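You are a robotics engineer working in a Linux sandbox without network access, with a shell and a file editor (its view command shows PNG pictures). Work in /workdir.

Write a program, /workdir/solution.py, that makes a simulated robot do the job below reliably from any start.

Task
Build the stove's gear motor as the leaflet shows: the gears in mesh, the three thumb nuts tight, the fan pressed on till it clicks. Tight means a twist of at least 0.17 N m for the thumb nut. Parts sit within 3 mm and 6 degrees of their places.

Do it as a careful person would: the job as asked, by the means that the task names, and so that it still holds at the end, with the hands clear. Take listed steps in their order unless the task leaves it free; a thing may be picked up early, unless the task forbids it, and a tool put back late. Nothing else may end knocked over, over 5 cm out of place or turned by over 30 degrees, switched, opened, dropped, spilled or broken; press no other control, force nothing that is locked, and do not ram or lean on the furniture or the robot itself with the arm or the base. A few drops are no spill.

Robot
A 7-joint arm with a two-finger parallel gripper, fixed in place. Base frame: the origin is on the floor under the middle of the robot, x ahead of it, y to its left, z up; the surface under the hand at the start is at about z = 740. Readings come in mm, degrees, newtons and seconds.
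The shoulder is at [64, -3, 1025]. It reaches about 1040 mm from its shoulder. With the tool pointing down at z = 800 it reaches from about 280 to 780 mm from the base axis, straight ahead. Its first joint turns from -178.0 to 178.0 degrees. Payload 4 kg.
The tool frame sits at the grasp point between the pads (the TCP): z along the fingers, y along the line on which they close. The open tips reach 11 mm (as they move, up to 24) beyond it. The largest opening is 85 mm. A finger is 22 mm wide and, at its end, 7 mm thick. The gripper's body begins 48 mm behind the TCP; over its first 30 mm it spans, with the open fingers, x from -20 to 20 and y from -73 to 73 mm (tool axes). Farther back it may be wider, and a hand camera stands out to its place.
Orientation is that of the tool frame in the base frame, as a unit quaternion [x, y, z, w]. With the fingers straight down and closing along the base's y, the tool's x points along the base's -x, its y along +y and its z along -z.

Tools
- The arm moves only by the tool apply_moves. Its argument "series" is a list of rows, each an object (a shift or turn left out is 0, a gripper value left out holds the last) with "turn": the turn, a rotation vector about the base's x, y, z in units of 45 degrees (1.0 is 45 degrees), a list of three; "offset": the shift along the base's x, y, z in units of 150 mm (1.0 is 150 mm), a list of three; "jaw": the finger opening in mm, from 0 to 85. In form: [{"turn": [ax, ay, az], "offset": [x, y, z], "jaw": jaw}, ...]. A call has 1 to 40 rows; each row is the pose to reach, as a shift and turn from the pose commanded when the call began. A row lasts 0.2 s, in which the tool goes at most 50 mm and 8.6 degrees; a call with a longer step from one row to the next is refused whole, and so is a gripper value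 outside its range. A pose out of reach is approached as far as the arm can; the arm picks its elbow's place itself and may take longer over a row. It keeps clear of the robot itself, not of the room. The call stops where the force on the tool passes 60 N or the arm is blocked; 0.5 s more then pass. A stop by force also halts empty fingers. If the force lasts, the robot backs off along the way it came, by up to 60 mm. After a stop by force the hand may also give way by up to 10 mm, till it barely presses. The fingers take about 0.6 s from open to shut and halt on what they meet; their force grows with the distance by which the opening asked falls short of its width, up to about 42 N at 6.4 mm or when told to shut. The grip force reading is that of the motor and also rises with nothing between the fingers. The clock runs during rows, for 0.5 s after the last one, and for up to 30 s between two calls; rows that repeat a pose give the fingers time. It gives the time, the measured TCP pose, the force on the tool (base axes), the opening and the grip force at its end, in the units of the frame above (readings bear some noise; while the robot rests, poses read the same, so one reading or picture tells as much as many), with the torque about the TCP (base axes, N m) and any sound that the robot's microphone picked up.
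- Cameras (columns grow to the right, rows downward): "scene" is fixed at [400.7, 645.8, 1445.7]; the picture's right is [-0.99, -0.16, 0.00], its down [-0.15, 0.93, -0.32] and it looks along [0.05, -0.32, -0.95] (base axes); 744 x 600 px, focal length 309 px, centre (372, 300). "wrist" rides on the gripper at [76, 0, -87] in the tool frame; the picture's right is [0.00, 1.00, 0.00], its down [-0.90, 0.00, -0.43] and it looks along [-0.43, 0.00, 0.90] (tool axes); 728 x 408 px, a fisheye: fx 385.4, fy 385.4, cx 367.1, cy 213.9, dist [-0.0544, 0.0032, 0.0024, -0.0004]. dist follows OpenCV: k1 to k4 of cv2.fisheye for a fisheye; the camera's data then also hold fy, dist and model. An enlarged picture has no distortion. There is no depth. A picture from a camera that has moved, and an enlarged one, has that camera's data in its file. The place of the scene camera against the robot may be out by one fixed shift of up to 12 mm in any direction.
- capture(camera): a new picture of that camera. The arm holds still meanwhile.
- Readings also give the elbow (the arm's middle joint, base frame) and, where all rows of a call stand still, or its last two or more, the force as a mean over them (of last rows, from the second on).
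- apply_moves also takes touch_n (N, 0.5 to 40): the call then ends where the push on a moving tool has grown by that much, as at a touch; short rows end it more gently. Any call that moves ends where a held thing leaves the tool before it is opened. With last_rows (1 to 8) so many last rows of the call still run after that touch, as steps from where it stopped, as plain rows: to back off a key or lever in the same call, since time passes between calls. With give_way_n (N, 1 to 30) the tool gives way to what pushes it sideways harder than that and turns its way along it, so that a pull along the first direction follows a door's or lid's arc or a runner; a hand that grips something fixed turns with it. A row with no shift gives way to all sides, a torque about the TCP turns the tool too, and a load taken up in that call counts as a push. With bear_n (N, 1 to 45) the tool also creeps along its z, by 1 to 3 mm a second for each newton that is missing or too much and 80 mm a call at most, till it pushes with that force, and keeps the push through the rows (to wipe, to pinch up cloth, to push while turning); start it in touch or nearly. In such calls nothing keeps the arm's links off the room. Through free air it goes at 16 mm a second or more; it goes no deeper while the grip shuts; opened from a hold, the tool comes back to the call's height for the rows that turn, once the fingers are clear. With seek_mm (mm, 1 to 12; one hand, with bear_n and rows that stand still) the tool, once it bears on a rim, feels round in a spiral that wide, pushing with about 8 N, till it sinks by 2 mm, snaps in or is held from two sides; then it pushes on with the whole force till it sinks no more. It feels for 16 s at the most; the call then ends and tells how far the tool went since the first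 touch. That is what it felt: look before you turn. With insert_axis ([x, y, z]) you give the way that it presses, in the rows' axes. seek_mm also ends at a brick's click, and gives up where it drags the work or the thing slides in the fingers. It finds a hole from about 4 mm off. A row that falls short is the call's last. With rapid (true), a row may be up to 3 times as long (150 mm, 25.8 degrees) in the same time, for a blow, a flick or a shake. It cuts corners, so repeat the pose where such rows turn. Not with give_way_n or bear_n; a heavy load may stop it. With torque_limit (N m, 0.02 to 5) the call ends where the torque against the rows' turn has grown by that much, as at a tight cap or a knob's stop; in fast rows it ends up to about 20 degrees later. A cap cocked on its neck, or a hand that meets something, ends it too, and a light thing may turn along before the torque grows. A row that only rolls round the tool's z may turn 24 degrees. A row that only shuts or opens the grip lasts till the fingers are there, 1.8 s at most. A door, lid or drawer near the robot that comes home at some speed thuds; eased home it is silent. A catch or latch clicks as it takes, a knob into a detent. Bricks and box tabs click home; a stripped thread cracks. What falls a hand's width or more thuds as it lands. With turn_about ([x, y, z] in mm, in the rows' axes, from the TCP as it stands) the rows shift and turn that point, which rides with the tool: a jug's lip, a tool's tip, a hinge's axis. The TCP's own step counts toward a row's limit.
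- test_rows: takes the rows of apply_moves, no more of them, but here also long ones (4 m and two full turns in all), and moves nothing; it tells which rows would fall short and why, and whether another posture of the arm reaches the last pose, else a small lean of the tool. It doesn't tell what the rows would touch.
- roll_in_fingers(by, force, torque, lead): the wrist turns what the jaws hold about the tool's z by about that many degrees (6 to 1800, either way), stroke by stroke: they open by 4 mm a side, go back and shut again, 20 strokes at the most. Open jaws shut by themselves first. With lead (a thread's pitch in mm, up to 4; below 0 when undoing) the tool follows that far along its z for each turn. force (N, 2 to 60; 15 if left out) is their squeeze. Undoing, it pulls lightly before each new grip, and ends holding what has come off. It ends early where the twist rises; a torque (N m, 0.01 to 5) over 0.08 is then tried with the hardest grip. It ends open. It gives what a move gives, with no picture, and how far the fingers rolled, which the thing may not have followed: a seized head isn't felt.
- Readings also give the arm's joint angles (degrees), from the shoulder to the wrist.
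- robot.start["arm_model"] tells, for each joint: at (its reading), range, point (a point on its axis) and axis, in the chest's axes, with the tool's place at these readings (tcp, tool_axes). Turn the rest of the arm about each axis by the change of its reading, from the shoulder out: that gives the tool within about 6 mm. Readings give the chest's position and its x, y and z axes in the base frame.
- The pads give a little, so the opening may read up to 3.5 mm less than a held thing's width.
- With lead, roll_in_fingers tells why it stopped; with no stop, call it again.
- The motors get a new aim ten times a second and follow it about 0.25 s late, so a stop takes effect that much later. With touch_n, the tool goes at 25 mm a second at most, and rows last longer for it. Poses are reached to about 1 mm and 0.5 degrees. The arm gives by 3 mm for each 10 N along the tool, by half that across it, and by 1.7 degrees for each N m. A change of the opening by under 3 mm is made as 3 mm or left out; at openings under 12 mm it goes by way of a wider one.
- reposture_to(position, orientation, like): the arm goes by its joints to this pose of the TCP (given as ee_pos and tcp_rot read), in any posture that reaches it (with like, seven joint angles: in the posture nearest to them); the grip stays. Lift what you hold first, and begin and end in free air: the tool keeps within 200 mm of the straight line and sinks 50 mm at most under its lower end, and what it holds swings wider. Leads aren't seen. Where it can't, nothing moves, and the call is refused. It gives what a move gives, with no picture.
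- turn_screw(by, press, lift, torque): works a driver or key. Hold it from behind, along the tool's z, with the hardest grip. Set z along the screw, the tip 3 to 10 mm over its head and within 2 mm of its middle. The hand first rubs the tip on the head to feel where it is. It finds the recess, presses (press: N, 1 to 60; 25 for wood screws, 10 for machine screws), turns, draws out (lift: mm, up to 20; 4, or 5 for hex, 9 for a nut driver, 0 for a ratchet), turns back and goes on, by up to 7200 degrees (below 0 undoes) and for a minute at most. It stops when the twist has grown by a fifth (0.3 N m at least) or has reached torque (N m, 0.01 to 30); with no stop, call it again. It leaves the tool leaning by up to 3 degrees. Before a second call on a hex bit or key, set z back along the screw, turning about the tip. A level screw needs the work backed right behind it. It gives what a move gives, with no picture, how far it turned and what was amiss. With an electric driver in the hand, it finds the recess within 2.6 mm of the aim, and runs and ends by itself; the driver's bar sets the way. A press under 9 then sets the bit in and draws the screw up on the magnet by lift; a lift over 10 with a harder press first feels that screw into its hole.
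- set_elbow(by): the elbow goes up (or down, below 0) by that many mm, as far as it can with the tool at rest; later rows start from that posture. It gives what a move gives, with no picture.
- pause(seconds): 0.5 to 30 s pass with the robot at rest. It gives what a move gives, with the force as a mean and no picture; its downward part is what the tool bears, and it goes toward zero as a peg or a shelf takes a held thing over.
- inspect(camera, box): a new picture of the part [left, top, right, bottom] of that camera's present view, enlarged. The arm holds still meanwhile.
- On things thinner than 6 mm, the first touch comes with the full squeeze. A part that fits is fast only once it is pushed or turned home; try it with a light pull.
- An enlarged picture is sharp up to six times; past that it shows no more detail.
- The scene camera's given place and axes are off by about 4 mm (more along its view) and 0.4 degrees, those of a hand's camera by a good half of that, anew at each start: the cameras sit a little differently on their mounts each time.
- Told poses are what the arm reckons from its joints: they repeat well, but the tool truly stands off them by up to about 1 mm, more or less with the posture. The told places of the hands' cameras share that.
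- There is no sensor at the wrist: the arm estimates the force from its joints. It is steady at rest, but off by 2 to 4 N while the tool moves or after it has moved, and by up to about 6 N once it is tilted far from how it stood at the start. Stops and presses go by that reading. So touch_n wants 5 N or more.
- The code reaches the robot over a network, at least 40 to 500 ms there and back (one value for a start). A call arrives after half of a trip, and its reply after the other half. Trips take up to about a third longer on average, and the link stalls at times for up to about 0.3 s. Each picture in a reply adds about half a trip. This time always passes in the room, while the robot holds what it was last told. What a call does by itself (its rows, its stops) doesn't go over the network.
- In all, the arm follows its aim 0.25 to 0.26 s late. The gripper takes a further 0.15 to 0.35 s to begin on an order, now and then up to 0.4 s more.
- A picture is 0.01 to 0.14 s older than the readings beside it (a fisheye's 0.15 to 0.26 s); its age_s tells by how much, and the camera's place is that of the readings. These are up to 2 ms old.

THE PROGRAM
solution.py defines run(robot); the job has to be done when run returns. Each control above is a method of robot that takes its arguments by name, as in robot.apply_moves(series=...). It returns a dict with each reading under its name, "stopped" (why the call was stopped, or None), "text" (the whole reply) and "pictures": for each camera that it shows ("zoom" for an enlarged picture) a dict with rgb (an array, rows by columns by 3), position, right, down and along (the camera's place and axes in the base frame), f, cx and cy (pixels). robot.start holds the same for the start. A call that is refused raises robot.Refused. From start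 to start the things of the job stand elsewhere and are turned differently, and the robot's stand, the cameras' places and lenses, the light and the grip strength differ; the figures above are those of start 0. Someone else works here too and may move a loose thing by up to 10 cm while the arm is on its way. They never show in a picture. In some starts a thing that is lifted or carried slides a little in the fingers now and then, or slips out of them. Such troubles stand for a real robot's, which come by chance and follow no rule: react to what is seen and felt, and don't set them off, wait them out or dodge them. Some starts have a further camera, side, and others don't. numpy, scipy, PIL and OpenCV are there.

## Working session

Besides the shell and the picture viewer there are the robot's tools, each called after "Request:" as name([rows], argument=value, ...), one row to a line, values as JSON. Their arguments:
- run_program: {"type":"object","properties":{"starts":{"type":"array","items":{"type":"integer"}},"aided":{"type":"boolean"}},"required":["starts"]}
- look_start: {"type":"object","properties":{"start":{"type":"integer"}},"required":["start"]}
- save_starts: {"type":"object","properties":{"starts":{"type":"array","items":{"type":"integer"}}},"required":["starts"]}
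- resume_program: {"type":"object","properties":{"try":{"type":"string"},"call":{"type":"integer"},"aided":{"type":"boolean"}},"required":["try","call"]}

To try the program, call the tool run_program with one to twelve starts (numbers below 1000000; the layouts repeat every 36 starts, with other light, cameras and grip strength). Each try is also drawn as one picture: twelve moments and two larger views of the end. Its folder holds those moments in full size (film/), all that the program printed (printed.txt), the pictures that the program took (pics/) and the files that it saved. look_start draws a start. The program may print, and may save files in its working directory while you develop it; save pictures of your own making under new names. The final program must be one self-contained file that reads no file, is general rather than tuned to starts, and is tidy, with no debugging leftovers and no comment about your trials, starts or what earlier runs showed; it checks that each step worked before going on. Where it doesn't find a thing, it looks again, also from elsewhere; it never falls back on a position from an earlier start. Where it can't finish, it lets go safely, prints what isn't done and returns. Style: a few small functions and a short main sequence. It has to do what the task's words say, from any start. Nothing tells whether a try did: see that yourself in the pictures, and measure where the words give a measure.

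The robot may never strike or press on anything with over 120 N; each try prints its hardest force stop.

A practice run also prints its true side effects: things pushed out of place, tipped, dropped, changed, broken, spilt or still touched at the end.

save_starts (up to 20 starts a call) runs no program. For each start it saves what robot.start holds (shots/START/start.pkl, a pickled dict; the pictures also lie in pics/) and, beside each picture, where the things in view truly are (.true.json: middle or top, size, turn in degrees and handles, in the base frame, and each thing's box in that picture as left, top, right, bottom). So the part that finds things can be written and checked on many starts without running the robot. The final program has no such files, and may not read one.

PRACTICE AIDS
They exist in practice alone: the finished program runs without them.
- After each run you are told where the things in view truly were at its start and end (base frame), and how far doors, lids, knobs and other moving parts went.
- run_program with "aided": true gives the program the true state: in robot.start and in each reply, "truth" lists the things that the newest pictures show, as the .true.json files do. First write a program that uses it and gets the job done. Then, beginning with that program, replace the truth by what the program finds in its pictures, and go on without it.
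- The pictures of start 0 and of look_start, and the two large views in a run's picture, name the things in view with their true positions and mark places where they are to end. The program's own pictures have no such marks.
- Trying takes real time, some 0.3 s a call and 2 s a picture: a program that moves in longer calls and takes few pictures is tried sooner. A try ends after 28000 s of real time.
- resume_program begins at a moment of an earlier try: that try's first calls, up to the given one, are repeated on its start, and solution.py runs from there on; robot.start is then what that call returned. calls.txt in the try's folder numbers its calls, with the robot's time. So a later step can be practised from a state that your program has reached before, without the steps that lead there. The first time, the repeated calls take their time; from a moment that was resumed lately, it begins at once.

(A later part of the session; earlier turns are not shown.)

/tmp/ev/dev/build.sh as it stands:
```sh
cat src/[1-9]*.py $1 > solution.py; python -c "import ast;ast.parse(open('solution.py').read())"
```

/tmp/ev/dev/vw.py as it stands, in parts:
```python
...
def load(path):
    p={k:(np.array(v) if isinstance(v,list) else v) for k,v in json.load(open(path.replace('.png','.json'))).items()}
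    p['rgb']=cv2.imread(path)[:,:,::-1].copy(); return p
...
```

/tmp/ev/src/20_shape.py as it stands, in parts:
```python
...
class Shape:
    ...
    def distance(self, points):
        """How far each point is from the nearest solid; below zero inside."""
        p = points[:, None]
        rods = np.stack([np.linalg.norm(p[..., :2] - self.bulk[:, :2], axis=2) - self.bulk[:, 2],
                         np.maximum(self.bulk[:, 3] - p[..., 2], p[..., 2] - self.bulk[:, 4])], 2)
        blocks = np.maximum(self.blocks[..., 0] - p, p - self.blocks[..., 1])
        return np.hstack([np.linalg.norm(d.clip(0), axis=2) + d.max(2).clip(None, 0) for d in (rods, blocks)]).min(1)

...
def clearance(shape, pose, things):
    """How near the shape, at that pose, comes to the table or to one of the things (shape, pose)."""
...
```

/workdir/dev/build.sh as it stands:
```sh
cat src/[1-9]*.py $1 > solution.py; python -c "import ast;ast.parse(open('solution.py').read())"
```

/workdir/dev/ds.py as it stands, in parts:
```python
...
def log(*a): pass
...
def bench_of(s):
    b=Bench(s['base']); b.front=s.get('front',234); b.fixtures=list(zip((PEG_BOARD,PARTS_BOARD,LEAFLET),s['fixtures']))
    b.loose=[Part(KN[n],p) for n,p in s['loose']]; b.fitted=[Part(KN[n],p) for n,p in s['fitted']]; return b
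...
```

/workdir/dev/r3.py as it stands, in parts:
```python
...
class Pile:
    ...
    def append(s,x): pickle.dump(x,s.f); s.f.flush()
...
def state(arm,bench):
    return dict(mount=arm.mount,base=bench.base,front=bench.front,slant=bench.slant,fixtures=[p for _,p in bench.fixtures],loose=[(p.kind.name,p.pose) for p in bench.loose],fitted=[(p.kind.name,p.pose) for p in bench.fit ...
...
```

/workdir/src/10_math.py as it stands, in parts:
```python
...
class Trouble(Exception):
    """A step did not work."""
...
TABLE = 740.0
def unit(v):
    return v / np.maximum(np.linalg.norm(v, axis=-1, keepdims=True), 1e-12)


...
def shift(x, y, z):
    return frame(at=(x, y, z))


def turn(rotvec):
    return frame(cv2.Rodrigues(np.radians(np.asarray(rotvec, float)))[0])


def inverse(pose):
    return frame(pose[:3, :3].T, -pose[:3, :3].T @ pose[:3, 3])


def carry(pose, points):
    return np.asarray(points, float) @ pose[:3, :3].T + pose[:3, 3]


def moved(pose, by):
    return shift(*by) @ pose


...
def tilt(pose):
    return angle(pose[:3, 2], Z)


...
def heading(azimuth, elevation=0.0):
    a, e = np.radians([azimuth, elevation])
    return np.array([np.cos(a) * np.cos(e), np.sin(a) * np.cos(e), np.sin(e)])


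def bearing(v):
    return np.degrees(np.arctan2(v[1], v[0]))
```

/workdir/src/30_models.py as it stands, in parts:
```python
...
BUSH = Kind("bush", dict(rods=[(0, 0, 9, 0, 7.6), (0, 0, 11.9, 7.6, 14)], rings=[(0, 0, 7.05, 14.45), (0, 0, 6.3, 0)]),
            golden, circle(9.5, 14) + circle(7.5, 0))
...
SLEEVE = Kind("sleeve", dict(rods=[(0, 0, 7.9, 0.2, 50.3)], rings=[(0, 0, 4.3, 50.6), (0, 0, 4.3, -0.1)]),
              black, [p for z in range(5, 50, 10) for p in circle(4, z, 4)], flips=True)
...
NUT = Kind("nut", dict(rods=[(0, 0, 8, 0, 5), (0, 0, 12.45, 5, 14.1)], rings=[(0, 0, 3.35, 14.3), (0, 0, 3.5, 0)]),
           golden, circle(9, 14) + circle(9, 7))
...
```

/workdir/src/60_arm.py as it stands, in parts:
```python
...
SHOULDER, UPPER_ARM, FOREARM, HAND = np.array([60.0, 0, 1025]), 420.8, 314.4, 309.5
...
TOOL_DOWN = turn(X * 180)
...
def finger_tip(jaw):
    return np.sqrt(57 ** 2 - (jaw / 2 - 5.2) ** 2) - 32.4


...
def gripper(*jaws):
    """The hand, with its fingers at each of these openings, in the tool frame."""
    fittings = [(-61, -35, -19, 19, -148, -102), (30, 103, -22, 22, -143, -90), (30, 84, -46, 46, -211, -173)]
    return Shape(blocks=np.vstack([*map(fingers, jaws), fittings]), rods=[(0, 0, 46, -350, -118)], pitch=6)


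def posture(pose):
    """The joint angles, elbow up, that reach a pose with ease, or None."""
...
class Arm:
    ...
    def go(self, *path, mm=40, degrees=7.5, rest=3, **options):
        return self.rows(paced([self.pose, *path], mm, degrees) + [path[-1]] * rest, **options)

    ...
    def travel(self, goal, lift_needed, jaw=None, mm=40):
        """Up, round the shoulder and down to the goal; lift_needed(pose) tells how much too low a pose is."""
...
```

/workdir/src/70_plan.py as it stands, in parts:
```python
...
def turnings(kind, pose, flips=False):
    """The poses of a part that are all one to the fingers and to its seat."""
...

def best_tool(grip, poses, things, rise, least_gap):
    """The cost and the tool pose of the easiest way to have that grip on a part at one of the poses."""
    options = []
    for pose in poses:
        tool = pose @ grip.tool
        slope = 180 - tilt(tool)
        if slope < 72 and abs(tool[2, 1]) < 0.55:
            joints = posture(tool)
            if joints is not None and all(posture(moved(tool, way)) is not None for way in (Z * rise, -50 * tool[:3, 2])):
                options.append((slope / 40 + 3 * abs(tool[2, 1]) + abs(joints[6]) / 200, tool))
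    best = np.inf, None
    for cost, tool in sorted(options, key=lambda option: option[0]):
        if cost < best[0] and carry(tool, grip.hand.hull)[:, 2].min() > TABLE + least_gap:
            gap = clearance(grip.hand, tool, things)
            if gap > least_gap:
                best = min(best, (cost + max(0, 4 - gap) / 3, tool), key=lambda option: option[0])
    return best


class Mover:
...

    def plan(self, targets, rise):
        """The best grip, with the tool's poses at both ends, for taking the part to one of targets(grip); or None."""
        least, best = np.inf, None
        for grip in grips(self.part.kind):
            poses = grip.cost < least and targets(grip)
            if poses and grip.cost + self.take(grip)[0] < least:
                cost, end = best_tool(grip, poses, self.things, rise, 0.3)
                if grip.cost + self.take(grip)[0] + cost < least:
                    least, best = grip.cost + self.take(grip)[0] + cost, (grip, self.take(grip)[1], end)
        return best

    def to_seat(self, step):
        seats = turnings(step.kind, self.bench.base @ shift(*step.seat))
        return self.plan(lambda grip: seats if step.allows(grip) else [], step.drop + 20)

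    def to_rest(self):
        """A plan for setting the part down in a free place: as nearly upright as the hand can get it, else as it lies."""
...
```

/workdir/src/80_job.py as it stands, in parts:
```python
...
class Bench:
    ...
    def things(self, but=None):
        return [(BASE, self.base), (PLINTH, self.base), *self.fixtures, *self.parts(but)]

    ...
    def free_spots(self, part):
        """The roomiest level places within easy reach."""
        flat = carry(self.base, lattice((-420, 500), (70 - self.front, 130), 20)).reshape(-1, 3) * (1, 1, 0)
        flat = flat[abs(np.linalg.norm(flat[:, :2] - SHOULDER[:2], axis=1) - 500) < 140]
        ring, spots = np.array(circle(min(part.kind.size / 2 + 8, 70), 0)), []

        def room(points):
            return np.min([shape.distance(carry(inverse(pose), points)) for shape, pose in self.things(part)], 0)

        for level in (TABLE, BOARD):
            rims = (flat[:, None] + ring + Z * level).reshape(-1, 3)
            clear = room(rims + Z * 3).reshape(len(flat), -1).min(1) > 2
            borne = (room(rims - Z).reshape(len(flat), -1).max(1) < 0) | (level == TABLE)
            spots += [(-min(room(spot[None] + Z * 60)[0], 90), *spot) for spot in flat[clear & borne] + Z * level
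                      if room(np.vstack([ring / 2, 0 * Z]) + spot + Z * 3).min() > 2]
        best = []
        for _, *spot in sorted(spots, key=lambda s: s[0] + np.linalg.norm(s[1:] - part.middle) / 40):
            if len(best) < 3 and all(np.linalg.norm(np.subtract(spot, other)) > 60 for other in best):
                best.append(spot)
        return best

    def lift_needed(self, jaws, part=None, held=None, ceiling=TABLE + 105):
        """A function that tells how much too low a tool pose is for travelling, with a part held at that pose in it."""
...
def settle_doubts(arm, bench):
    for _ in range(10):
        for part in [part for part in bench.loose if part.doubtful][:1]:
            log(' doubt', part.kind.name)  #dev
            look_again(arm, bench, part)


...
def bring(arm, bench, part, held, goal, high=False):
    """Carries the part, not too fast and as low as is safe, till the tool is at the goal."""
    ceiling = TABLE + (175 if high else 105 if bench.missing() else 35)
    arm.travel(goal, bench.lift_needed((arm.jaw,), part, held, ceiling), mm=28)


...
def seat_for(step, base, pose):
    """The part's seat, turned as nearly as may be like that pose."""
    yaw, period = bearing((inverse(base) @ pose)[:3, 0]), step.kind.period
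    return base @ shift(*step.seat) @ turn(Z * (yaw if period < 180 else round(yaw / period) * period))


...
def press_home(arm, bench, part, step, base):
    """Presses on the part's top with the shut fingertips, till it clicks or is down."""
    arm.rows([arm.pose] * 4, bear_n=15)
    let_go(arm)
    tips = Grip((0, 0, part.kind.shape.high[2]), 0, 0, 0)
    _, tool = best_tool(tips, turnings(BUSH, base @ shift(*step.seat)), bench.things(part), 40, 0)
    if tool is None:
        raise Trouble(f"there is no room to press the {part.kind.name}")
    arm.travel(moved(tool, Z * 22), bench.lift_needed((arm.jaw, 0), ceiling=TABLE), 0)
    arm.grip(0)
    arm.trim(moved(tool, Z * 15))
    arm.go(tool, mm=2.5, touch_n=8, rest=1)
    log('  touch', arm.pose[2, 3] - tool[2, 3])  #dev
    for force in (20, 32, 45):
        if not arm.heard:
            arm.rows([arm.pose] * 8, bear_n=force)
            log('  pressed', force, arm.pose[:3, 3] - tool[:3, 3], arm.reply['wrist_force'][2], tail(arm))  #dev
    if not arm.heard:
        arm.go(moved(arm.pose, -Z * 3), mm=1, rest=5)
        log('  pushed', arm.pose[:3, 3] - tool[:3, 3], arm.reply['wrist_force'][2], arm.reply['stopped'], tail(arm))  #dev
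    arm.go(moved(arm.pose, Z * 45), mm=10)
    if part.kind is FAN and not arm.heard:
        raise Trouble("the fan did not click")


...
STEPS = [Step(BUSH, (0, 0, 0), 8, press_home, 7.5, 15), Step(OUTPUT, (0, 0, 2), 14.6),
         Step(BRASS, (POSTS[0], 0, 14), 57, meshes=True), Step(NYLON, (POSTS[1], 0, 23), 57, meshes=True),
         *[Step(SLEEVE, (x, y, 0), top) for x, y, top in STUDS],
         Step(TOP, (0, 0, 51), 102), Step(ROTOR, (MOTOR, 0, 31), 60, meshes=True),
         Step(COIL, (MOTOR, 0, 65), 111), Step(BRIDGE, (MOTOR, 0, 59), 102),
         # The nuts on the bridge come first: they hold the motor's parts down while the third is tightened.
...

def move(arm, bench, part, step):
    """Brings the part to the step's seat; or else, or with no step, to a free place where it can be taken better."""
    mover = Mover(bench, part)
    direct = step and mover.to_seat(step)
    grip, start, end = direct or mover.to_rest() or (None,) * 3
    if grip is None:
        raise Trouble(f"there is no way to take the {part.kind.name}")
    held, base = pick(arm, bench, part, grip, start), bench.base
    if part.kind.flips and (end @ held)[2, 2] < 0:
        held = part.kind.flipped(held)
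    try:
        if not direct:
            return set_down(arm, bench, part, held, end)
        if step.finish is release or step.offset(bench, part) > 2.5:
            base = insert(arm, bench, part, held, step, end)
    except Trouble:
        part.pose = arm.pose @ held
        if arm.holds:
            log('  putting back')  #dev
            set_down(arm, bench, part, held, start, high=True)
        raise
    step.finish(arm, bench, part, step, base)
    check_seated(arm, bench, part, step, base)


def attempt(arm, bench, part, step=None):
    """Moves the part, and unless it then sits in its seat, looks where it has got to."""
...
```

```bash
cd /workdir; python - <<'E'
p='src/80_job.py'; s=open(p).read()
s=s.replace('''        """The roomiest level places within easy reach."""''','''        """Roomy level places within easy reach, and not far from the part."""''')
s=s.replace("-min(room(spot[None] + Z * 60)[0], 90), *spot)","-min(room(spot[None] + Z * 60)[0], 80), *spot)")
s=s.replace("np.linalg.norm(s[1:] - part.middle) / 40):\n            if len(best) < 3","np.linalg.norm(s[1:] - part.middle) / 10):\n            if len(best) < 4")
s=s.replace('''def move(arm, bench, part, step):
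    """Brings the part to the step's seat; or else, or with no step, to a free place where it can be taken better."""
    mover = Mover(bench, part)
    direct = step and mover.to_seat(step)
    grip, start, end = direct or mover.to_rest() or (None,) * 3
    if grip is None:
        raise Trouble(f"there is no way to take the {part.kind.name}")
''','''def make_room(arm, bench, part):
    """For a part that cannot be taken: sets a neighbour aside, or else pushes the part itself into the open."""
    def gap(other):
        return other.kind.shape.distance(carry(inverse(other.pose) @ part.pose, part.kind.shape.hull)).min()

    for other in sorted(bench.loose, key=gap):
        if other is not part and gap(other) < 45 and Mover(bench, other).to_rest():
            log(' in the way', other.kind.name)  #dev
            return attempt(arm, bench, other)
    path = Mover(bench, part).to_push()
    if path is None:
        raise Trouble(f"there is no way to take the {part.kind.name}")
    log(' push', part.kind.name, path[1][:3, 3], path[2][:3, 3])  #dev
    arm.travel(path[0], bench.lift_needed((arm.jaw, 0)), 0)
    if not arm.go(path[1], mm=4, touch_n=9):
        arm.go(path[2], mm=3, touch_n=12)
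    part.pose = moved(part.pose, (arm.pose - path[1])[:3, 3] * (1, 1, 0))
    arm.go(arm.pose @ shift(0, 0, -40), mm=10)


def move(arm, bench, part, step):
    """Brings the part to the step's seat; or else, or with no step, to a free place where it can be taken better."""
    mover = Mover(bench, part)
    direct = step and mover.to_seat(step)
    plan = direct or mover.to_rest()
    if plan is None:
        return make_room(arm, bench, part)
    grip, start, end = plan
''')
s=s.replace("_, tool = best_tool(tips, turnings(BUSH, base @ shift(*step.seat)), bench.things(part), 40, 0)","_, tool = Mover(bench, part).best_tool(tips, turnings(BUSH, base @ shift(*step.seat)), 40, 0)")
open(p,'w').write(s)

p='src/70_plan.py'; s=open(p).read()
old=s[s.index("def best_tool("):s.index("    def plan(self")]
new='''def within_reach(tool, rise):
    """Whether the arm reaches the pose, and can draw back or rise from it."""
    return all(posture(moved(tool, way)) is not None for way in (0 * Z, Z * rise, -50 * tool[:3, 2]))


class Mover:
    """Plans for moving one part."""

    def __init__(self, bench, part):
        self.bench, self.part, self.things = bench, part, bench.things(part)
        sources = turnings(part.kind, part.pose, part.kind.flips)
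        self.take = functools.cache(lambda grip: self.best_tool(grip, sources, 35, 1.0))

    def best_tool(self, grip, poses, rise, least_gap):
        """The cost and the tool pose of the easiest way to have that grip on the part at one of the poses."""
        options, best = [], (np.inf, None)
        for tool in (pose @ grip.tool for pose in poses):
            slope, sideways, far = 180 - tilt(tool), abs(tool[2, 1]), np.linalg.norm(tool[:3, 3] - self.part.middle)
            if slope < 72 and sideways < 0.55 and within_reach(tool, rise):
                options.append((slope / 40 + 3 * sideways + abs(posture(tool)[6]) / 200 + far / 300, tool))
        for cost, tool in sorted(options, key=lambda option: option[0]):
            if cost < best[0] and carry(tool, grip.hand.hull)[:, 2].min() > TABLE + least_gap:
                gap = clearance(grip.hand, tool, self.things)
                if gap > least_gap:
                    best = min(best, (cost + max(0, 4 - gap) / 3, tool), key=lambda option: option[0])
        return best

'''
s=s.replace(old,new)
s=s.replace("cost, end = best_tool(grip, poses, self.things, rise, 0.3)","cost, end = self.best_tool(grip, poses, rise, 0.3)")
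s+='''
    def to_push(self):
        """The tool's path, down behind the part and on, for pushing it with the shut fingertips to where it has more room."""
        part, hand = self.part, gripper(0)
        hull, options = carry(part.pose, part.kind.shape.hull), []
        for azimuth in range(0, 360, 15):
            way = heading(azimuth)
            free = itertools.takewhile(lambda mm: clearance(part.kind.shape, moved(part.pose, way * mm + Z * 3), self.things) > 0, range(10, 80, 10))
            for mm in list(free)[1:]:
                end = part.middle + way * mm
                room = min(shape.distance(carry(inverse(pose), [end + Z * 35]))[0] for shape, pose in self.things)
                options.append((max(np.linalg.norm((end - SHOULDER)[:2]), 700) - 2 * min(room, 80) - mm / 10, azimuth, mm))
        hands = sorted(itertools.product(range(-60, 61, 15), (0, -20, 20), range(0, 360, 90)), key=lambda one: abs(one[0]) + 2 * abs(one[1]))
        for _, azimuth, mm in sorted(options):
            way = heading(azimuth)
            for lean, cant, twist in hands:
                tool = turn(Z * azimuth) @ turn(Y * lean) @ turn(X * cant) @ turn(Z * twist) @ TOOL_DOWN
                tips = carry(tool, hand.hull[hand.hull[:, 2] > finger_tip(0) - 9])
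                back = ((hull - part.middle) @ way).min() - (tips @ way).max() - 3
                at = (part.middle - tips.mean(0) + way * (back + tips.mean(0) @ way)) * (1, 1, 0)
                tool = moved(tool, at + Z * (hull[:, 2].min() + 3 - tips[:, 2].min()))
                path = [tool @ shift(0, 0, -45), tool, moved(tool, way * (mm + 3))]
                if (within_reach(tool, 35) and within_reach(path[2], 35) and clearance(hand, path[2], self.things) > 1
                        and all(clearance(hand, pose, self.bench.things()) > 1 for pose in path[:2])):
                    return path
        return None
'''
open(p,'w').write(s)
E
cat > dev/t31.py <<'E'
exec(open('dev/ds.py').read())
h=open('/tmp/fail.pile','rb'); F=[]
while h.peek(1): F.append(pickle.load(h))
S=pickle.load(open('runs/026_start78/states.pkl','rb')); F.append(('runs/026_start78/states.pkl',6,None,[p for n,p in S[6]['loose'] if n=='sleeve'][0]))
for f,i,first,pose in F:
    b=bench_of(pickle.load(open(f,'rb'))[i]); k=STEPS[i].kind; part=[p for p in b.loose if p.kind is k][0]; part.pose=pose; out=[]
    for _ in range(3):
        t0=time.time(); m=Mover(b,part)
        if m.to_seat(STEPS[i]) or m.to_rest(): out.append('ok'); break
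        t1=time.time(); path=m.to_push(); out.append((f'{t1-t0:.0f}s {time.time()-t1:.0f}s',path and (path[2]-path[1])[:3,3].round(),path and int(180-tilt(path[1]))))
        if not path: break
        d=(path[2]-path[1])[:3,3]; part.pose=moved(part.pose,d-3*unit(d))
    print(k.name,carry(inverse(b.base),carry(pose,k.middle)).round(),int(tilt(pose)),out,flush=True)
E
timeout 550 python dev/t31.py
```

```text
nut [ 30. -36.  11.] 47 [('32s 40s', None, None)]
top plate [322. 135.  -2.] 0 [('11s 0s', array([-36., -63.,   0.]), 44), 'ok']
bush [-197.  126.  -13.] 69 [('3s 3s', array([-63., -36.,   0.]), 14), 'ok']
bridge [495. 169.  -2.] 87 [('12s 0s', array([-71.,  19.,   0.]), 45), 'ok']
rotor [ 37. 250. -11.] 89 [('4s 6s', None, None)]
sleeve [  68. -175.  -17.] 90 [('5s 10s', None, None)]
```

```bash
cd /workdir; python - <<'E'
p='src/70_plan.py'; s=open(p).read()
s=s[:s.index("    def to_push(self):")]
s+='''    def slides(self):
        """The shifts that the part could be pushed by, those first that bring it into the open and within easy reach."""
        def drawback(by):
            end = self.part.middle + by
            room = min(shape.distance(carry(inverse(pose), [end + Z * 35]))[0] for shape, pose in self.things)
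            return max(np.linalg.norm((end - SHOULDER)[:2]), 700) - 2 * min(room, 80) - np.linalg.norm(by) / 10

        def free(by):
            return clearance(self.part.kind.shape, moved(self.part.pose, by + Z * 3), self.things) > 0

        lanes = [list(itertools.takewhile(free, np.outer(range(10, 80, 10), heading(azimuth)))) for azimuth in range(0, 360, 15)]
        return sorted((min(lane[1:], key=drawback) for lane in lanes if len(lane) > 1), key=drawback)

    def to_push(self):
        """The path, down behind the part and on, by which the shut fingertips can push it somewhere better; or None."""
        hand, hull = gripper(0), carry(self.part.pose, self.part.kind.shape.hull)
        leans = sorted(itertools.product(range(-60, 61, 20), repeat=2), key=np.linalg.norm)
        for by, lean, twist in itertools.product(self.slides(), leans, range(0, 360, 90)):
            tool, way = turn(Z * bearing(by)) @ turn((*lean, 0)) @ turn(Z * twist) @ TOOL_DOWN, unit(by)
            tips = carry(tool, hand.hull[hand.hull[:, 2] > finger_tip(0) - 9])
            tips += (offset := self.part.middle - tips.mean(0))
            tool = moved(tool, offset + way * ((hull @ way).min() - (tips @ way).max() - 3) + Z * (hull[:, 2].min() - tips[:, 2].min() + 3))
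            path = [tool @ shift(0, 0, -45), tool, moved(tool, by + 3 * way)]
            if (all(within_reach(pose, 35) for pose in path[1:]) and clearance(hand, path[2], self.things) > 1
                    and all(clearance(hand, pose, self.bench.things()) > 1 for pose in path[:2])):
                return path
        return None
'''
open(p,'w').write(s)
E
timeout 550 python dev/t31.py; cat >> dev/t31.py <<'E'
for o in b.loose:
    g=o.kind.shape.distance(carry(inverse(o.pose) @ part.pose, part.kind.shape.hull)).min()
    if g<60 and o is not part: print(o.kind.name,g,bool(Mover(b,o).to_rest()))
E
sed -i 's/^for f,i,first,pose in F:/for f,i,first,pose in F[-1:] if len(sys.argv)>1 else F:/' dev/t31.py; python dev/t31.py 1
```

```text
nut [ 30. -36.  11.] 47 [('31s 12s', None, None)]
top plate [322. 135.  -2.] 0 [('11s 0s', array([-36., -63.,   0.]), 28), 'ok']
bush [-197.  126.  -13.] 69 [('3s 1s', array([-63., -36.,   0.]), 19), 'ok']
bridge [495. 169.  -2.] 87 [('12s 1s', array([-73.,   0.,   0.]), 44), 'ok']
rotor [ 37. 250. -11.] 89 [('4s 2s', None, None)]
sleeve [  68. -175.  -17.] 90 [('5s 4s', None, None)]
sleeve [  68. -175.  -17.] 90 [('4s 4s', None, None)]
bridge 5.46292332937767 True
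rotor 5.730430738962611 True
```

```bash
cd /workdir; cat > dev/t32.py <<'E'
exec(open('dev/ds.py').read())
h=open('/tmp/fail.pile','rb'); F=[]
while h.peek(1): F.append(pickle.load(h))
f,i,first,pose=F[4]
b=bench_of(pickle.load(open(f,'rb'))[i]); k=STEPS[i].kind; part=[p for p in b.loose if p.kind is k][0]; part.pose=pose
m=Mover(b,part); B=inverse(b.base)
print((B@b.fixtures[-1][1]).round(2), (B@pose).round(2), [(B[:3,:3]@v).round() for v in m.slides()], carry(B,SHOULDER))
E
python dev/t32.py
```

```text
[[  1.    -0.     0.   150.  ]
 [ -0.     0.88   0.47 192.  ]
 [ -0.    -0.47   0.88 -24.02]
 [  0.     0.     0.     1.  ]] [[ -0.61  -0.5    0.61  12.22]
 [  0.48   0.39   0.79 218.58]
 [ -0.63   0.77   0.   -11.1 ]
 [  0.     0.     0.     1.  ]] [array([35., 61., -0.]), array([49., 50., -0.]), array([15., 58., -0.]), array([-0., 60., -0.]), array([61., 35., -0.]), array([-16.,  58.,  -0.]), array([-35.,  61.,   0.]), array([68., 18., -0.]), array([-50.,  49.,   0.]), array([70.,  0., -0.]), array([-61.,  35.,   0.]), array([19., -5., -0.]), array([-48.,  13.,   0.]), array([-20.,  -0.,   0.]), array([-19.,  -5.,   0.])] [ 244.22 -499.7   260.99]
```

```bash
cd /workdir; sed -i 's/    for _ in range(10):\n        if not any(part.kind is step.kind/X/' src/80_job.py; python - <<'E'
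p='src/80_job.py'; s=open(p).read()
s=s.replace("""    for _ in range(10):
        if not any(part.kind is step.kind""","""    for _ in range(15):
        if not any(part.kind is step.kind""")
open(p,'w').write(s)
E
cat dev/r3.py > dev/r4.py; cat >> dev/r4.py <<'E'

RNG=np.random.default_rng(); DROP=[0,0]
real_insert,real_assemble,real_room=insert,assemble,make_room
def insert(arm,bench,part,held,step,tool):
    if DROP[0]:
        DROP[0]=0
        goal=moved(seat_for(step,bench.base,tool@held)@inverse(held),Z*(step.drop+13)); d=(arm.pose-goal)[:3,3]*(1,1,0)
        left=min(np.linalg.norm(d),RNG.uniform(0,110)); g=moved(goal,unit(d)*left+RNG.normal(0,1.5,3)*(1,1,0))
        g=moved(g,Z*bench.lift_needed((arm.jaw,),part,held,TABLE+35)(g))
        if posture(g) is not None:
            bring(arm,bench,part,held,g); arm.grip(arm.jaw+6); log('  LET FALL',part.kind.name,left,carry(inverse(bench.base),carry(arm.pose@held,part.kind.middle)))
            raise Trouble('let fall')
    return real_insert(arm,bench,part,held,step,tool)
class GiveUp(Exception): pass
def make_room(arm,bench,part):
    try: real_room(arm,bench,part)
    except Trouble as t:
        DROP[1]+='no way' in str(t)
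        if DROP[1]>1: raise GiveUp(t)
        raise
def assemble(arm,bench,step):
    DROP[:]=RNG.random()<0.55,0
    try: real_assemble(arm,bench,step)
    except (Trouble,GiveUp) as t:
        log('GAVE UP',t,[(p.kind.name,carry(inverse(bench.base),p.middle).round().tolist(),round(tilt(p.pose))) for p in bench.loose if p.kind is step.kind]); pickle.dump(state(arm,bench),open(f'gaveup{STEPS.index(step)}.pkl','wb'))
        if step.kind not in (SLEEVE,NUT): raise Trouble(str(t))
print=lambda *a: None
E
sh dev/build.sh dev/r4.py
```

```text
(no output)
```

Request:
run_program(starts=[75,77,80,84,90,95,96,97], aided=true)

```text
start 75: the program ran to its end; ended at 1614 s after 796 calls; force stops 0; side effects: gm rotor on the floor; picture: runs/027_start75/film.png
truly, at the start (base frame, mm): flanged bush middle [194.0, 290.0, 747.0], turned -59.0 degrees; output gear middle [403.0, 693.0, 781.0], turned -1.0 degrees; brass gear middle [386.0, 195.0, 758.0], turned 136.0 degrees; nylon gear middle [89.0, 560.0, 753.0], turned 114.0 degrees; spacer sleeve middle [327.0, 284.0, 765.0], turned 21.0 degrees; spacer sleeve middle [304.0, 228.0, 765.0], turned -69.0 degrees; spacer sleeve middle [363.0, 534.0, 777.0], turned 3.0 degrees; motor rotor middle [312.0, 159.0, 780.0], turned -52.0 degrees; top plate middle [810.0, 162.0, 775.0], turned -45.0 degrees; motor coil middle [883.0, 35.0, 766.0], turned -56.0 degrees; bearing bridge middle [792.0, -123.0, 766.0], turned 19.0 degrees; thumb nut middle [631.0, 12.0, 747.0], turned 81.0 degrees; thumb nut middle [635.0, 234.0, 747.0], turned -164.0 degrees; thumb nut middle [665.0, 169.0, 759.0], turned 180.0 degrees; cooling fan middle [737.0, 89.0, 762.0], turned 159.0 degrees; peg board middle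 [353.0, 556.0, 761.0], turned -45.0 degrees
truly, at the end (base frame, mm): output gear middle [471.0, 322.0, 807.0], turned -41.0 degrees; brass gear middle [496.0, 295.0, 796.0], turned -147.0 degrees; nylon gear middle [522.0, 270.0, 801.0], turned 56.0 degrees; spacer sleeve middle [514.0, 215.0, 789.0], turned 48.0 degrees; spacer sleeve middle [439.0, 352.0, 789.0], turned -113.0 degrees; spacer sleeve middle [577.0, 278.0, 789.0], turned -109.0 degrees; motor rotor middle [717.0, 275.0, 13.0], turned 140.0 degrees; top plate middle [497.0, 295.0, 826.0], turned -45.0 degrees; motor coil middle [883.0, 35.0, 766.0], turned -56.0 degrees; bearing bridge middle [792.0, -123.0, 766.0], turned 19.0 degrees; thumb nut middle [631.0, 12.0, 747.0], turned 81.0 degrees; thumb nut middle [596.0, 163.0, 747.0], turned -104.0 degrees; thumb nut middle [665.0, 169.0, 759.0], turned 180.0 degrees; cooling fan middle [737.0, 89.0, 762.0], turned 159.0 degrees; peg board middle [353.0, 556.0, 761.0], turned -45.0 degrees

start 77: the program ran to its end; ended at 2339 s after 1096 calls; force stops 0; side effects: gm nut1 on the floor; picture: runs/027_start77/film.png
truly, at the start (base frame, mm): flanged bush middle [303.0, 349.0, 747.0], turned 174.0 degrees; output gear middle [256.0, 694.0, 781.0], turned 29.0 degrees; brass gear middle [314.0, 526.0, 770.0], turned -60.0 degrees; nylon gear middle [503.0, 533.0, 753.0], turned -150.0 degrees; spacer sleeve middle [416.0, 236.0, 765.0], turned 109.0 degrees; spacer sleeve middle [119.0, 520.0, 765.0], turned -123.0 degrees; spacer sleeve middle [474.0, 594.0, 765.0], turned 45.0 degrees; motor rotor middle [210.0, 486.0, 792.0], turned 26.0 degrees; top plate middle [811.0, 154.0, 775.0], turned -47.0 degrees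; motor coil middle [501.0, 66.0, 754.0], turned -43.0 degrees; bearing bridge middle [652.0, 42.0, 766.0], turned -35.0 degrees; thumb nut middle [612.0, -40.0, 747.0], turned 106.0 degrees; thumb nut middle [819.0, -93.0, 747.0], turned 81.0 degrees; thumb nut middle [758.0, -63.0, 759.0], turned 108.0 degrees; cooling fan middle [653.0, -94.0, 750.0], turned -51.0 degrees
truly, at the end (base frame, mm): output gear middle [506.0, 357.0, 807.0], turned 6.0 degrees; brass gear middle [532.0, 331.0, 796.0], turned -144.0 degrees; nylon gear middle [557.0, 306.0, 801.0], turned -167.0 degrees; spacer sleeve middle [475.0, 388.0, 789.0], turned 79.0 degrees; spacer sleeve middle [612.0, 313.0, 790.0], turned 176.0 degrees; spacer sleeve middle [550.0, 251.0, 789.0], turned 57.0 degrees; motor rotor middle [581.0, 282.0, 835.0], turned 10.0 degrees; top plate middle [532.0, 331.0, 826.0], turned -45.0 degrees; motor coil middle [592.0, 271.0, 839.0], turned -45.0 degrees; bearing bridge middle [581.0, 282.0, 842.0], turned -45.0 degrees; thumb nut middle [687.0, 57.0, 759.0], turned 127.0 degrees; thumb nut middle [550.0, 251.0, 865.0], turned 138.0 degrees; cooling fan middle [653.0, -94.0, 750.0], turned -51.0 degrees; parts board middle [781.0, 81.0, 752.0], turned -47.0 degrees; gear motor leaflet middle [761.0, 548.0, 873.0], turned -44.0 degrees

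start 80: the program ran to its end; ended at 3452 s after 1350 calls; force stops 0; side effects: gm bridge on the floor; picture: runs/027_start80/film.png
truly, at the start (base frame, mm): flanged bush middle [402.0, 398.0, 747.0], turned -114.0 degrees; output gear middle [112.0, 392.0, 781.0], turned 3.0 degrees; brass gear middle [558.0, 374.0, 758.0], turned 168.0 degrees; nylon gear middle [417.0, 552.0, 753.0], turned -115.0 degrees; spacer sleeve middle [341.0, 445.0, 777.0], turned 87.0 degrees; spacer sleeve middle [471.0, 401.0, 765.0], turned -116.0 degrees; spacer sleeve middle [205.0, 301.0, 765.0], turned 31.0 degrees; motor rotor middle [283.0, 204.0, 780.0], turned 63.0 degrees; top plate middle [748.0, 108.0, 775.0], turned -44.0 degrees; motor coil middle [854.0, -27.0, 765.0], turned -151.0 degrees; bearing bridge middle [525.0, 111.0, 759.0], turned 73.0 degrees; thumb nut middle [696.0, 260.0, 747.0], turned 144.0 degrees; thumb nut middle [710.0, -215.0, 747.0], turned -143.0 degrees; thumb nut middle [773.0, -153.0, 747.0], turned -164.0 degrees; cooling fan middle [713.0, -95.0, 762.0], turned -1.0 degrees; peg board middle [258.0, 452.0, 761.0], turned -38.0 degrees
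truly, at the end (base frame, mm): output gear middle [507.0, 286.0, 807.0], turned 178.0 degrees; brass gear middle [532.0, 260.0, 796.0], turned 180.0 degrees; nylon gear middle [558.0, 235.0, 801.0], turned -146.0 degrees; spacer sleeve middle [475.0, 317.0, 789.0], turned 26.0 degrees; spacer sleeve middle [550.0, 181.0, 789.0], turned -150.0 degrees; spacer sleeve middle [612.0, 243.0, 789.0], turned 22.0 degrees; motor rotor middle [581.0, 212.0, 835.0], turned -135.0 degrees; top plate middle [532.0, 260.0, 826.0], turned -45.0 degrees; motor coil middle [592.0, 202.0, 839.0], turned -45.0 degrees; thumb nut middle [696.0, 260.0, 747.0], turned 144.0 degrees; thumb nut middle [710.0, -215.0, 747.0], turned -143.0 degrees; thumb nut middle [773.0, -153.0, 747.0], turned -164.0 degrees; cooling fan middle [713.0, -95.0, 762.0], turned -1.0 degrees; peg board middle [257.0, 453.0, 761.0], turned -38.0 degrees; gear motor leaflet middle [714.0, 496.0, 873.0], turned -46.0 degrees; parts board middle [720.0, 35.0, 752.0], turned -44.0 degrees

start 84: the program ran to its end; ended at 1516 s after 706 calls; force stops 0; side effects: none; picture: runs/027_start84/film.png
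truly, at the start (base frame, mm): flanged bush middle [309.0, 252.0, 747.0], turned 155.0 degrees; output gear middle [266.0, 608.0, 781.0], turned 91.0 degrees; brass gear middle [642.0, 424.0, 758.0], turned 66.0 degrees; nylon gear middle [496.0, 502.0, 754.0], turned 109.0 degrees; spacer sleeve middle [441.0, 570.0, 765.0], turned -2.0 degrees; spacer sleeve middle [147.0, 462.0, 765.0], turned 160.0 degrees; spacer sleeve middle [223.0, 356.0, 765.0], turned -154.0 degrees; motor rotor middle [436.0, 263.0, 780.0], turned 108.0 degrees; top plate middle [813.0, 177.0, 775.0], turned -38.0 degrees; motor coil middle [485.0, 217.0, 754.0], turned -57.0 degrees; bearing bridge middle [750.0, 57.0, 771.0], turned -38.0 degrees; thumb nut middle [904.0, 39.0, 759.0], turned 58.0 degrees; thumb nut middle [689.0, -89.0, 747.0], turned 32.0 degrees; thumb nut middle [693.0, 224.0, 747.0], turned 96.0 degrees; cooling fan middle [892.0, -88.0, 750.0], turned -131.0 degrees
truly, at the end (base frame, mm):

start 90: the program ran to its end; ended at 2663 s after 1036 calls; force stops 0; side effects: none; picture: runs/027_start90/film.png
truly, at the start (base frame, mm): flanged bush middle [250.0, 656.0, 759.0], turned 132.0 degrees; output gear middle [37.0, 470.0, 781.0], turned -103.0 degrees; brass gear middle [276.0, 721.0, 758.0], turned 173.0 degrees; nylon gear middle [-8.0, 603.0, 753.0], turned -106.0 degrees; spacer sleeve middle [225.0, 443.0, 765.0], turned -45.0 degrees; spacer sleeve middle [-45.0, 666.0, 765.0], turned -94.0 degrees; spacer sleeve middle [414.0, 560.0, 765.0], turned 148.0 degrees; motor rotor middle [172.0, 309.0, 780.0], turned 128.0 degrees; top plate middle [597.0, 313.0, 775.0], turned -39.0 degrees; motor coil middle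 [434.0, 189.0, 766.0], turned 109.0 degrees; bearing bridge middle [451.0, 83.0, 759.0], turned -133.0 degrees; thumb nut middle [447.0, 25.0, 747.0], turned 58.0 degrees; thumb nut middle [688.0, 182.0, 759.0], turned 48.0 degrees; thumb nut middle [506.0, 233.0, 759.0], turned -51.0 degrees; cooling fan middle [630.0, 98.0, 762.0], turned -57.0 degrees
truly, at the end (base frame, mm): output gear middle [294.0, 498.0, 807.0], turned -133.0 degrees; brass gear middle [320.0, 472.0, 796.0], turned -16.0 degrees; nylon gear middle [345.0, 447.0, 801.0], turned -132.0 degrees; motor rotor middle [370.0, 424.0, 835.0], turned 110.0 degrees; top plate middle [321.0, 472.0, 826.0], turned -45.0 degrees; motor coil middle [380.0, 413.0, 839.0], turned -45.0 degrees; bearing bridge middle [369.0, 424.0, 842.0], turned -45.0 degrees; thumb nut middle [338.0, 392.0, 865.0], turned 94.0 degrees; thumb nut middle [400.0, 454.0, 865.0], turned 84.0 degrees; thumb nut middle [263.0, 529.0, 830.0], turned 72.0 degrees; cooling fan middle [370.0, 424.0, 876.0], turned 20.0 degrees; gear motor leaflet middle [623.0, 623.0, 873.0], turned -46.0 degrees; parts board middle [576.0, 238.0, 752.0], turned -39.0 degrees; peg board middle [115.0, 677.0, 761.0], turned -41.0 degrees

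start 95: the program ran to its end; ended at 2781 s after 1294 calls; force stops 1, the hardest at 60 N; side effects: none; picture: runs/027_start95/film.png
truly, at the start (base frame, mm): flanged bush middle [502.0, 583.0, 747.0], turned -137.0 degrees; output gear middle [233.0, 500.0, 792.0], turned 161.0 degrees; brass gear middle [317.0, 395.0, 770.0], turned 22.0 degrees; nylon gear middle [462.0, 270.0, 753.0], turned 89.0 degrees; spacer sleeve middle [364.0, 311.0, 765.0], turned 134.0 degrees; spacer sleeve middle [370.0, 236.0, 765.0], turned -15.0 degrees; spacer sleeve middle [561.0, 553.0, 765.0], turned 45.0 degrees; motor rotor middle [559.0, 239.0, 780.0], turned 139.0 degrees; top plate middle [911.0, 177.0, 775.0], turned -55.0 degrees; motor coil middle [499.0, 164.0, 754.0], turned 68.0 degrees; bearing bridge middle [938.0, -32.0, 759.0], turned 133.0 degrees; thumb nut middle [741.0, -106.0, 747.0], turned 85.0 degrees; thumb nut middle [590.0, 129.0, 747.0], turned 166.0 degrees; thumb nut middle [644.0, 189.0, 747.0], turned 86.0 degrees; cooling fan middle [682.0, 74.0, 750.0], turned 164.0 degrees
truly, at the end (base frame, mm): output gear middle [577.0, 357.0, 806.0], turned 87.0 degrees; brass gear middle [602.0, 331.0, 796.0], turned -58.0 degrees; nylon gear middle [628.0, 305.0, 801.0], turned 121.0 degrees; spacer sleeve middle [546.0, 387.0, 789.0], turned 90.0 degrees; spacer sleeve middle [683.0, 313.0, 790.0], turned -26.0 degrees; spacer sleeve middle [621.0, 251.0, 789.0], turned 120.0 degrees; motor rotor middle [652.0, 282.0, 835.0], turned 153.0 degrees; top plate middle [604.0, 330.0, 826.0], turned -45.0 degrees; motor coil middle [663.0, 272.0, 839.0], turned -45.0 degrees; bearing bridge middle [652.0, 282.0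, 842.0], turned 135.0 degrees; thumb nut middle [741.0, -106.0, 747.0], turned 85.0 degrees; thumb nut middle [621.0, 251.0, 865.0], turned -175.0 degrees; thumb nut middle [574.0, 127.0, 747.0], turned 146.0 degrees; cooling fan middle [682.0, 74.0, 750.0], turned 164.0 degrees; parts board middle [870.0, 111.0, 752.0], turned -55.0 degrees

start 96: the program ran to its end; ended at 2172 s after 753 calls; force stops 0; side effects: none; picture: runs/027_start96/film.png
truly, at the start (base frame, mm): flanged bush middle [266.0, 580.0, 759.0], turned -11.0 degrees; output gear middle [172.0, 330.0, 781.0], turned -56.0 degrees; brass gear middle [561.0, 371.0, 758.0], turned -82.0 degrees; nylon gear middle [108.0, 397.0, 753.0], turned 142.0 degrees; spacer sleeve middle [344.0, 250.0, 765.0], turned 77.0 degrees; spacer sleeve middle [80.0, 502.0, 765.0], turned -137.0 degrees; spacer sleeve middle [286.0, 348.0, 765.0], turned -120.0 degrees; motor rotor middle [288.0, 201.0, 780.0], turned 102.0 degrees; top plate middle [686.0, 172.0, 775.0], turned -45.0 degrees; motor coil middle [489.0, 105.0, 769.0], turned -68.0 degrees; bearing bridge middle [389.0, 164.0, 759.0], turned 31.0 degrees; thumb nut middle [776.0, -73.0, 747.0], turned -145.0 degrees; thumb nut middle [524.0, 181.0, 747.0], turned 107.0 degrees; thumb nut middle [771.0, 226.0, 747.0], turned 90.0 degrees; cooling fan middle [578.0, -69.0, 750.0], turned 18.0 degrees; parts board middle [658.0, 99.0, 752.0], turned -45.0 degrees
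truly, at the end (base frame, mm): output gear middle [436.0, 357.0, 806.0], turned -76.0 degrees; brass gear middle [461.0, 331.0, 796.0], turned -170.0 degrees; nylon gear middle [487.0, 306.0, 801.0], turned 64.0 degrees; spacer sleeve middle [542.0, 313.0, 789.0], turned 63.0 degrees; spacer sleeve middle [479.0, 251.0, 789.0], turned 162.0 degrees; spacer sleeve middle [405.0, 388.0, 789.0], turned -91.0 degrees; motor rotor middle [510.0, 283.0, 835.0], turned 128.0 degrees; top plate middle [461.0, 331.0, 826.0], turned -45.0 degrees; motor coil middle [520.0, 272.0, 839.0], turned -44.0 degrees; bearing bridge middle [510.0, 282.0, 842.0], turned 135.0 degrees; thumb nut middle [158.0, 42.0, 53.0], turned 58.0 degrees; thumb nut middle [479.0, 251.0, 865.0], turned -159.0 degrees; thumb nut middle [541.0, 313.0, 865.0], turned 132.0 degrees; cooling fan middle [578.0, -69.0, 750.0], turned 18.0 degrees; parts board middle [658.0, 99.0, 752.0], turned -45.0 degrees; gear motor leaflet middle [720.0, 524.0, 873.0], turned -46.0 degrees

start 97: the program ran to its end; ended at 3000 s after 1322 calls; force stops 0; side effects: none; picture: runs/027_start97/film.png
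truly, at the start (base frame, mm): flanged bush middle [442.0, 432.0, 747.0], turned 38.0 degrees; output gear middle [344.0, 601.0, 781.0], turned 138.0 degrees; brass gear middle [231.0, 380.0, 759.0], turned 2.0 degrees; nylon gear middle [286.0, 663.0, 755.0], turned -179.0 degrees; spacer sleeve middle [235.0, 533.0, 777.0], turned 43.0 degrees; spacer sleeve middle [197.0, 489.0, 777.0], turned 58.0 degrees; spacer sleeve middle [525.0, 548.0, 765.0], turned -44.0 degrees; motor rotor middle [605.0, 449.0, 780.0], turned -6.0 degrees; top plate middle [776.0, 159.0, 775.0], turned -48.0 degrees; motor coil middle [346.0, 287.0, 754.0], turned 45.0 degrees; bearing bridge middle [496.0, 173.0, 759.0], turned -152.0 degrees; thumb nut middle [759.0, -58.0, 759.0], turned -151.0 degrees; thumb nut middle [599.0, 203.0, 747.0], turned 176.0 degrees; thumb nut middle [633.0, 27.0, 759.0], turned 69.0 degrees; cooling fan middle [849.0, 43.0, 762.0], turned 53.0 degrees; peg board middle [268.0, 519.0, 761.0], turned -40.0 degrees
truly, at the end (base frame, mm): output gear middle [542.0, 392.0, 807.0], turned -145.0 degrees; brass gear middle [567.0, 366.0, 796.0], turned 162.0 degrees; nylon gear middle [593.0, 341.0, 801.0], turned 172.0 degrees; spacer sleeve middle [510.0, 423.0, 789.0], turned -31.0 degrees; spacer sleeve middle [648.0, 348.0, 789.0], turned 44.0 degrees; spacer sleeve middle [586.0, 286.0, 789.0], turned 164.0 degrees; motor rotor middle [618.0, 316.0, 836.0], turned 74.0 degrees; top plate middle [568.0, 366.0, 826.0], turned -45.0 degrees; motor coil middle [631.0, 303.0, 843.0], turned -46.0 degrees; bearing bridge middle [496.0, 173.0, 759.0], turned -152.0 degrees; thumb nut middle [759.0, -58.0, 759.0], turned -151.0 degrees; thumb nut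 middle [599.0, 203.0, 747.0], turned 176.0 degrees; thumb nut middle [633.0, 27.0, 759.0], turned 69.0 degrees; cooling fan middle [849.0, 43.0, 762.0], turned 53.0 degrees; peg board middle [267.0, 519.0, 761.0], turned -40.0 degrees
```

```bash
cd /workdir; F='^ found .*t0\]|above|^ sight|lowered|twisted|roll|last turn|touch|pressed|pushed|doubt|HEARD|^cal'; for s in 75 77 80 96; do echo "=========== $s: falls $(grep -c 'LET FALL' runs/027_start$s/log.txt)"; n=$(grep -n "== step" runs/027_start$s/log.txt | tail -1 | cut -d: -f1); if [ $s = 77 ]; then n=$(grep -n "== step 11" runs/027_start$s/log.txt | cut -d: -f1); fi; tail -n +$n runs/027_start$s/log.txt | grep -vE "$F" | cut -c1-150 | head -24; done
```

```text
=========== 75: falls 4
== step 8 rotor t 993.60 call 477
pick rotor grip (0.00 0.00 43.0) 0.00 share (0.83 0.74 0.73 0.78) moved 0.22 tilt 0.00 z 740.00
  LET FALL rotor 60.42 (82.1 -54.9 128.9)
TROUBLE let fall jaw 32.00 at (490.1 224.3 912.1) t 1019.60
GAVE UP no rotor is to be seen ()
STOPPED no rotor is to be seen
END cpu 325.20 MB 478
=========== 77: falls 7
== step 11 nut t 1568.10 call 775
pick nut grip (0.00 0.00 9.7) 0.00 share (0.81 0.77 0.73 0.81) moved 0.51 tilt 0.00 z 740.00
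  LET FALL nut 2.96 (107.6 -45.5 121.9)
TROUBLE let fall jaw 30.40 at (549.8 248.5 906.7) t 1592.90
 on seat? 0.18 -1.61
pick nut grip (0.00 0.00 9.7) 0.00 share (0.81 0.81 0.80) moved 0.86 tilt 0.00 z 752.00
 seated share 0.74 off 1.01 [err -0 0 1 t0]
== step 12 nut t 2123.50 call 980
pick nut grip (0.00 0.00 9.7) -15.00 share (0.70 0.72 0.76) moved 0.68 tilt 0.00 z 740.00
 set down (686.9 57.5 759.1) tilt 0.49 off 0.09 None
TROUBLE there is no way to take the nut jaw 84.80 at (291.7 560.9 1022.7) t 2287.50
Error                                                                                               ~~~~~~~~^^^
    return asanyarray(a).ravel(order=order)
           ~~~~~~~~~~^^^
ValueError: setting an array element with a sequence. The requested array has an inhomogeneous shape after 2 dimensions. The detected shape was (2, 3)

END cpu 383.81 MB 491
=========== 80: falls 8
== step 10 bridge t 2089.80 call 861
pick bridge grip (0.00 0.00 30.5) 0.00 share (0.89 0.89 0.87) moved 0.68 tilt 0.00 z 740.00
  LET FALL bridge 79.20 (127.6 -76.1 134.3)
TROUBLE let fall jaw 25.90 at (542.7 141.4 930.9) t 2126.60
 found bridge 0.54 at (474.1 260.9 754.4) tilt 97.82 [err -346 557 744 t88]
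TROUBLE there is no way to take the bridge jaw 85.20 at (484.9 245.4 980.0) t 2531.60
 found bridge 0.50 at (474.5 261.2 756.6) tilt 103.57 [err -346 557 747 t88]
 found bridge 0.49 at (470.7 246.0 791.2) tilt 22.88 [err -349 542 781 t88]
pick bridge grip (0.00 0.00 30.5) 0.00 share (0.18 0.45 0.44 0.43) moved 3.08 tilt 22.71 z 773.34
TROUBLE the bridge is not where it was jaw 28.30 at (442.7 253.5 860.7) t 3311.40
 found bridge 0.50 at (473.2 261.8 756.7) tilt 95.32 [err -347 558 747 t88]
 found bridge 0.48 at (474.6 261.3 755.5) tilt 105.15 [err -345 557 746 t88]
Error                                                                                               ~~~~~~~~^^^
    return asanyarray(a).ravel(order=order)
           ~~~~~~~~~~^^^
ValueError: setting an array element with a sequence. The requested array has an inhomogeneous shape after 2 dimensions. The detected shape was (1, 3)

END cpu 1597.41 MB 479
=========== 96: falls 7
== step 13 nut t 1993.40 call 680
pick nut grip (0.00 0.00 9.7) 0.00 share (0.79 0.77 0.72 0.80) moved 0.61 tilt 0.00 z 740.00
  LET FALL nut 11.44 (-34.8 -1.2 93.9)
TROUBLE let fall jaw 30.70 at (410.3 380.5 878.4) t 2030.50
 on seat? 0.08 6.74
pick nut grip (0.00 0.00 9.7) 0.00 share (0.27 0.00 0.64 0.67) moved 0.29 tilt 15.11 z 870.12
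TROUBLE the nut is not where it was jaw 33.10 at (544.9 321.2 924.4) t 2094.70
TROUBLE there is no way to take the nut jaw 85.30 at (565.1 300.0 982.9) t 2120.00
Error                                                                                               ~~~~~~~~^^^
    return asanyarray(a).ravel(order=order)
           ~~~~~~~~~~^^^
ValueError: setting an array element with a sequence. The requested array has an inhomogeneous shape after 2 dimensions. The detected shape was (1, 3)

END cpu 543.11 MB 433
```

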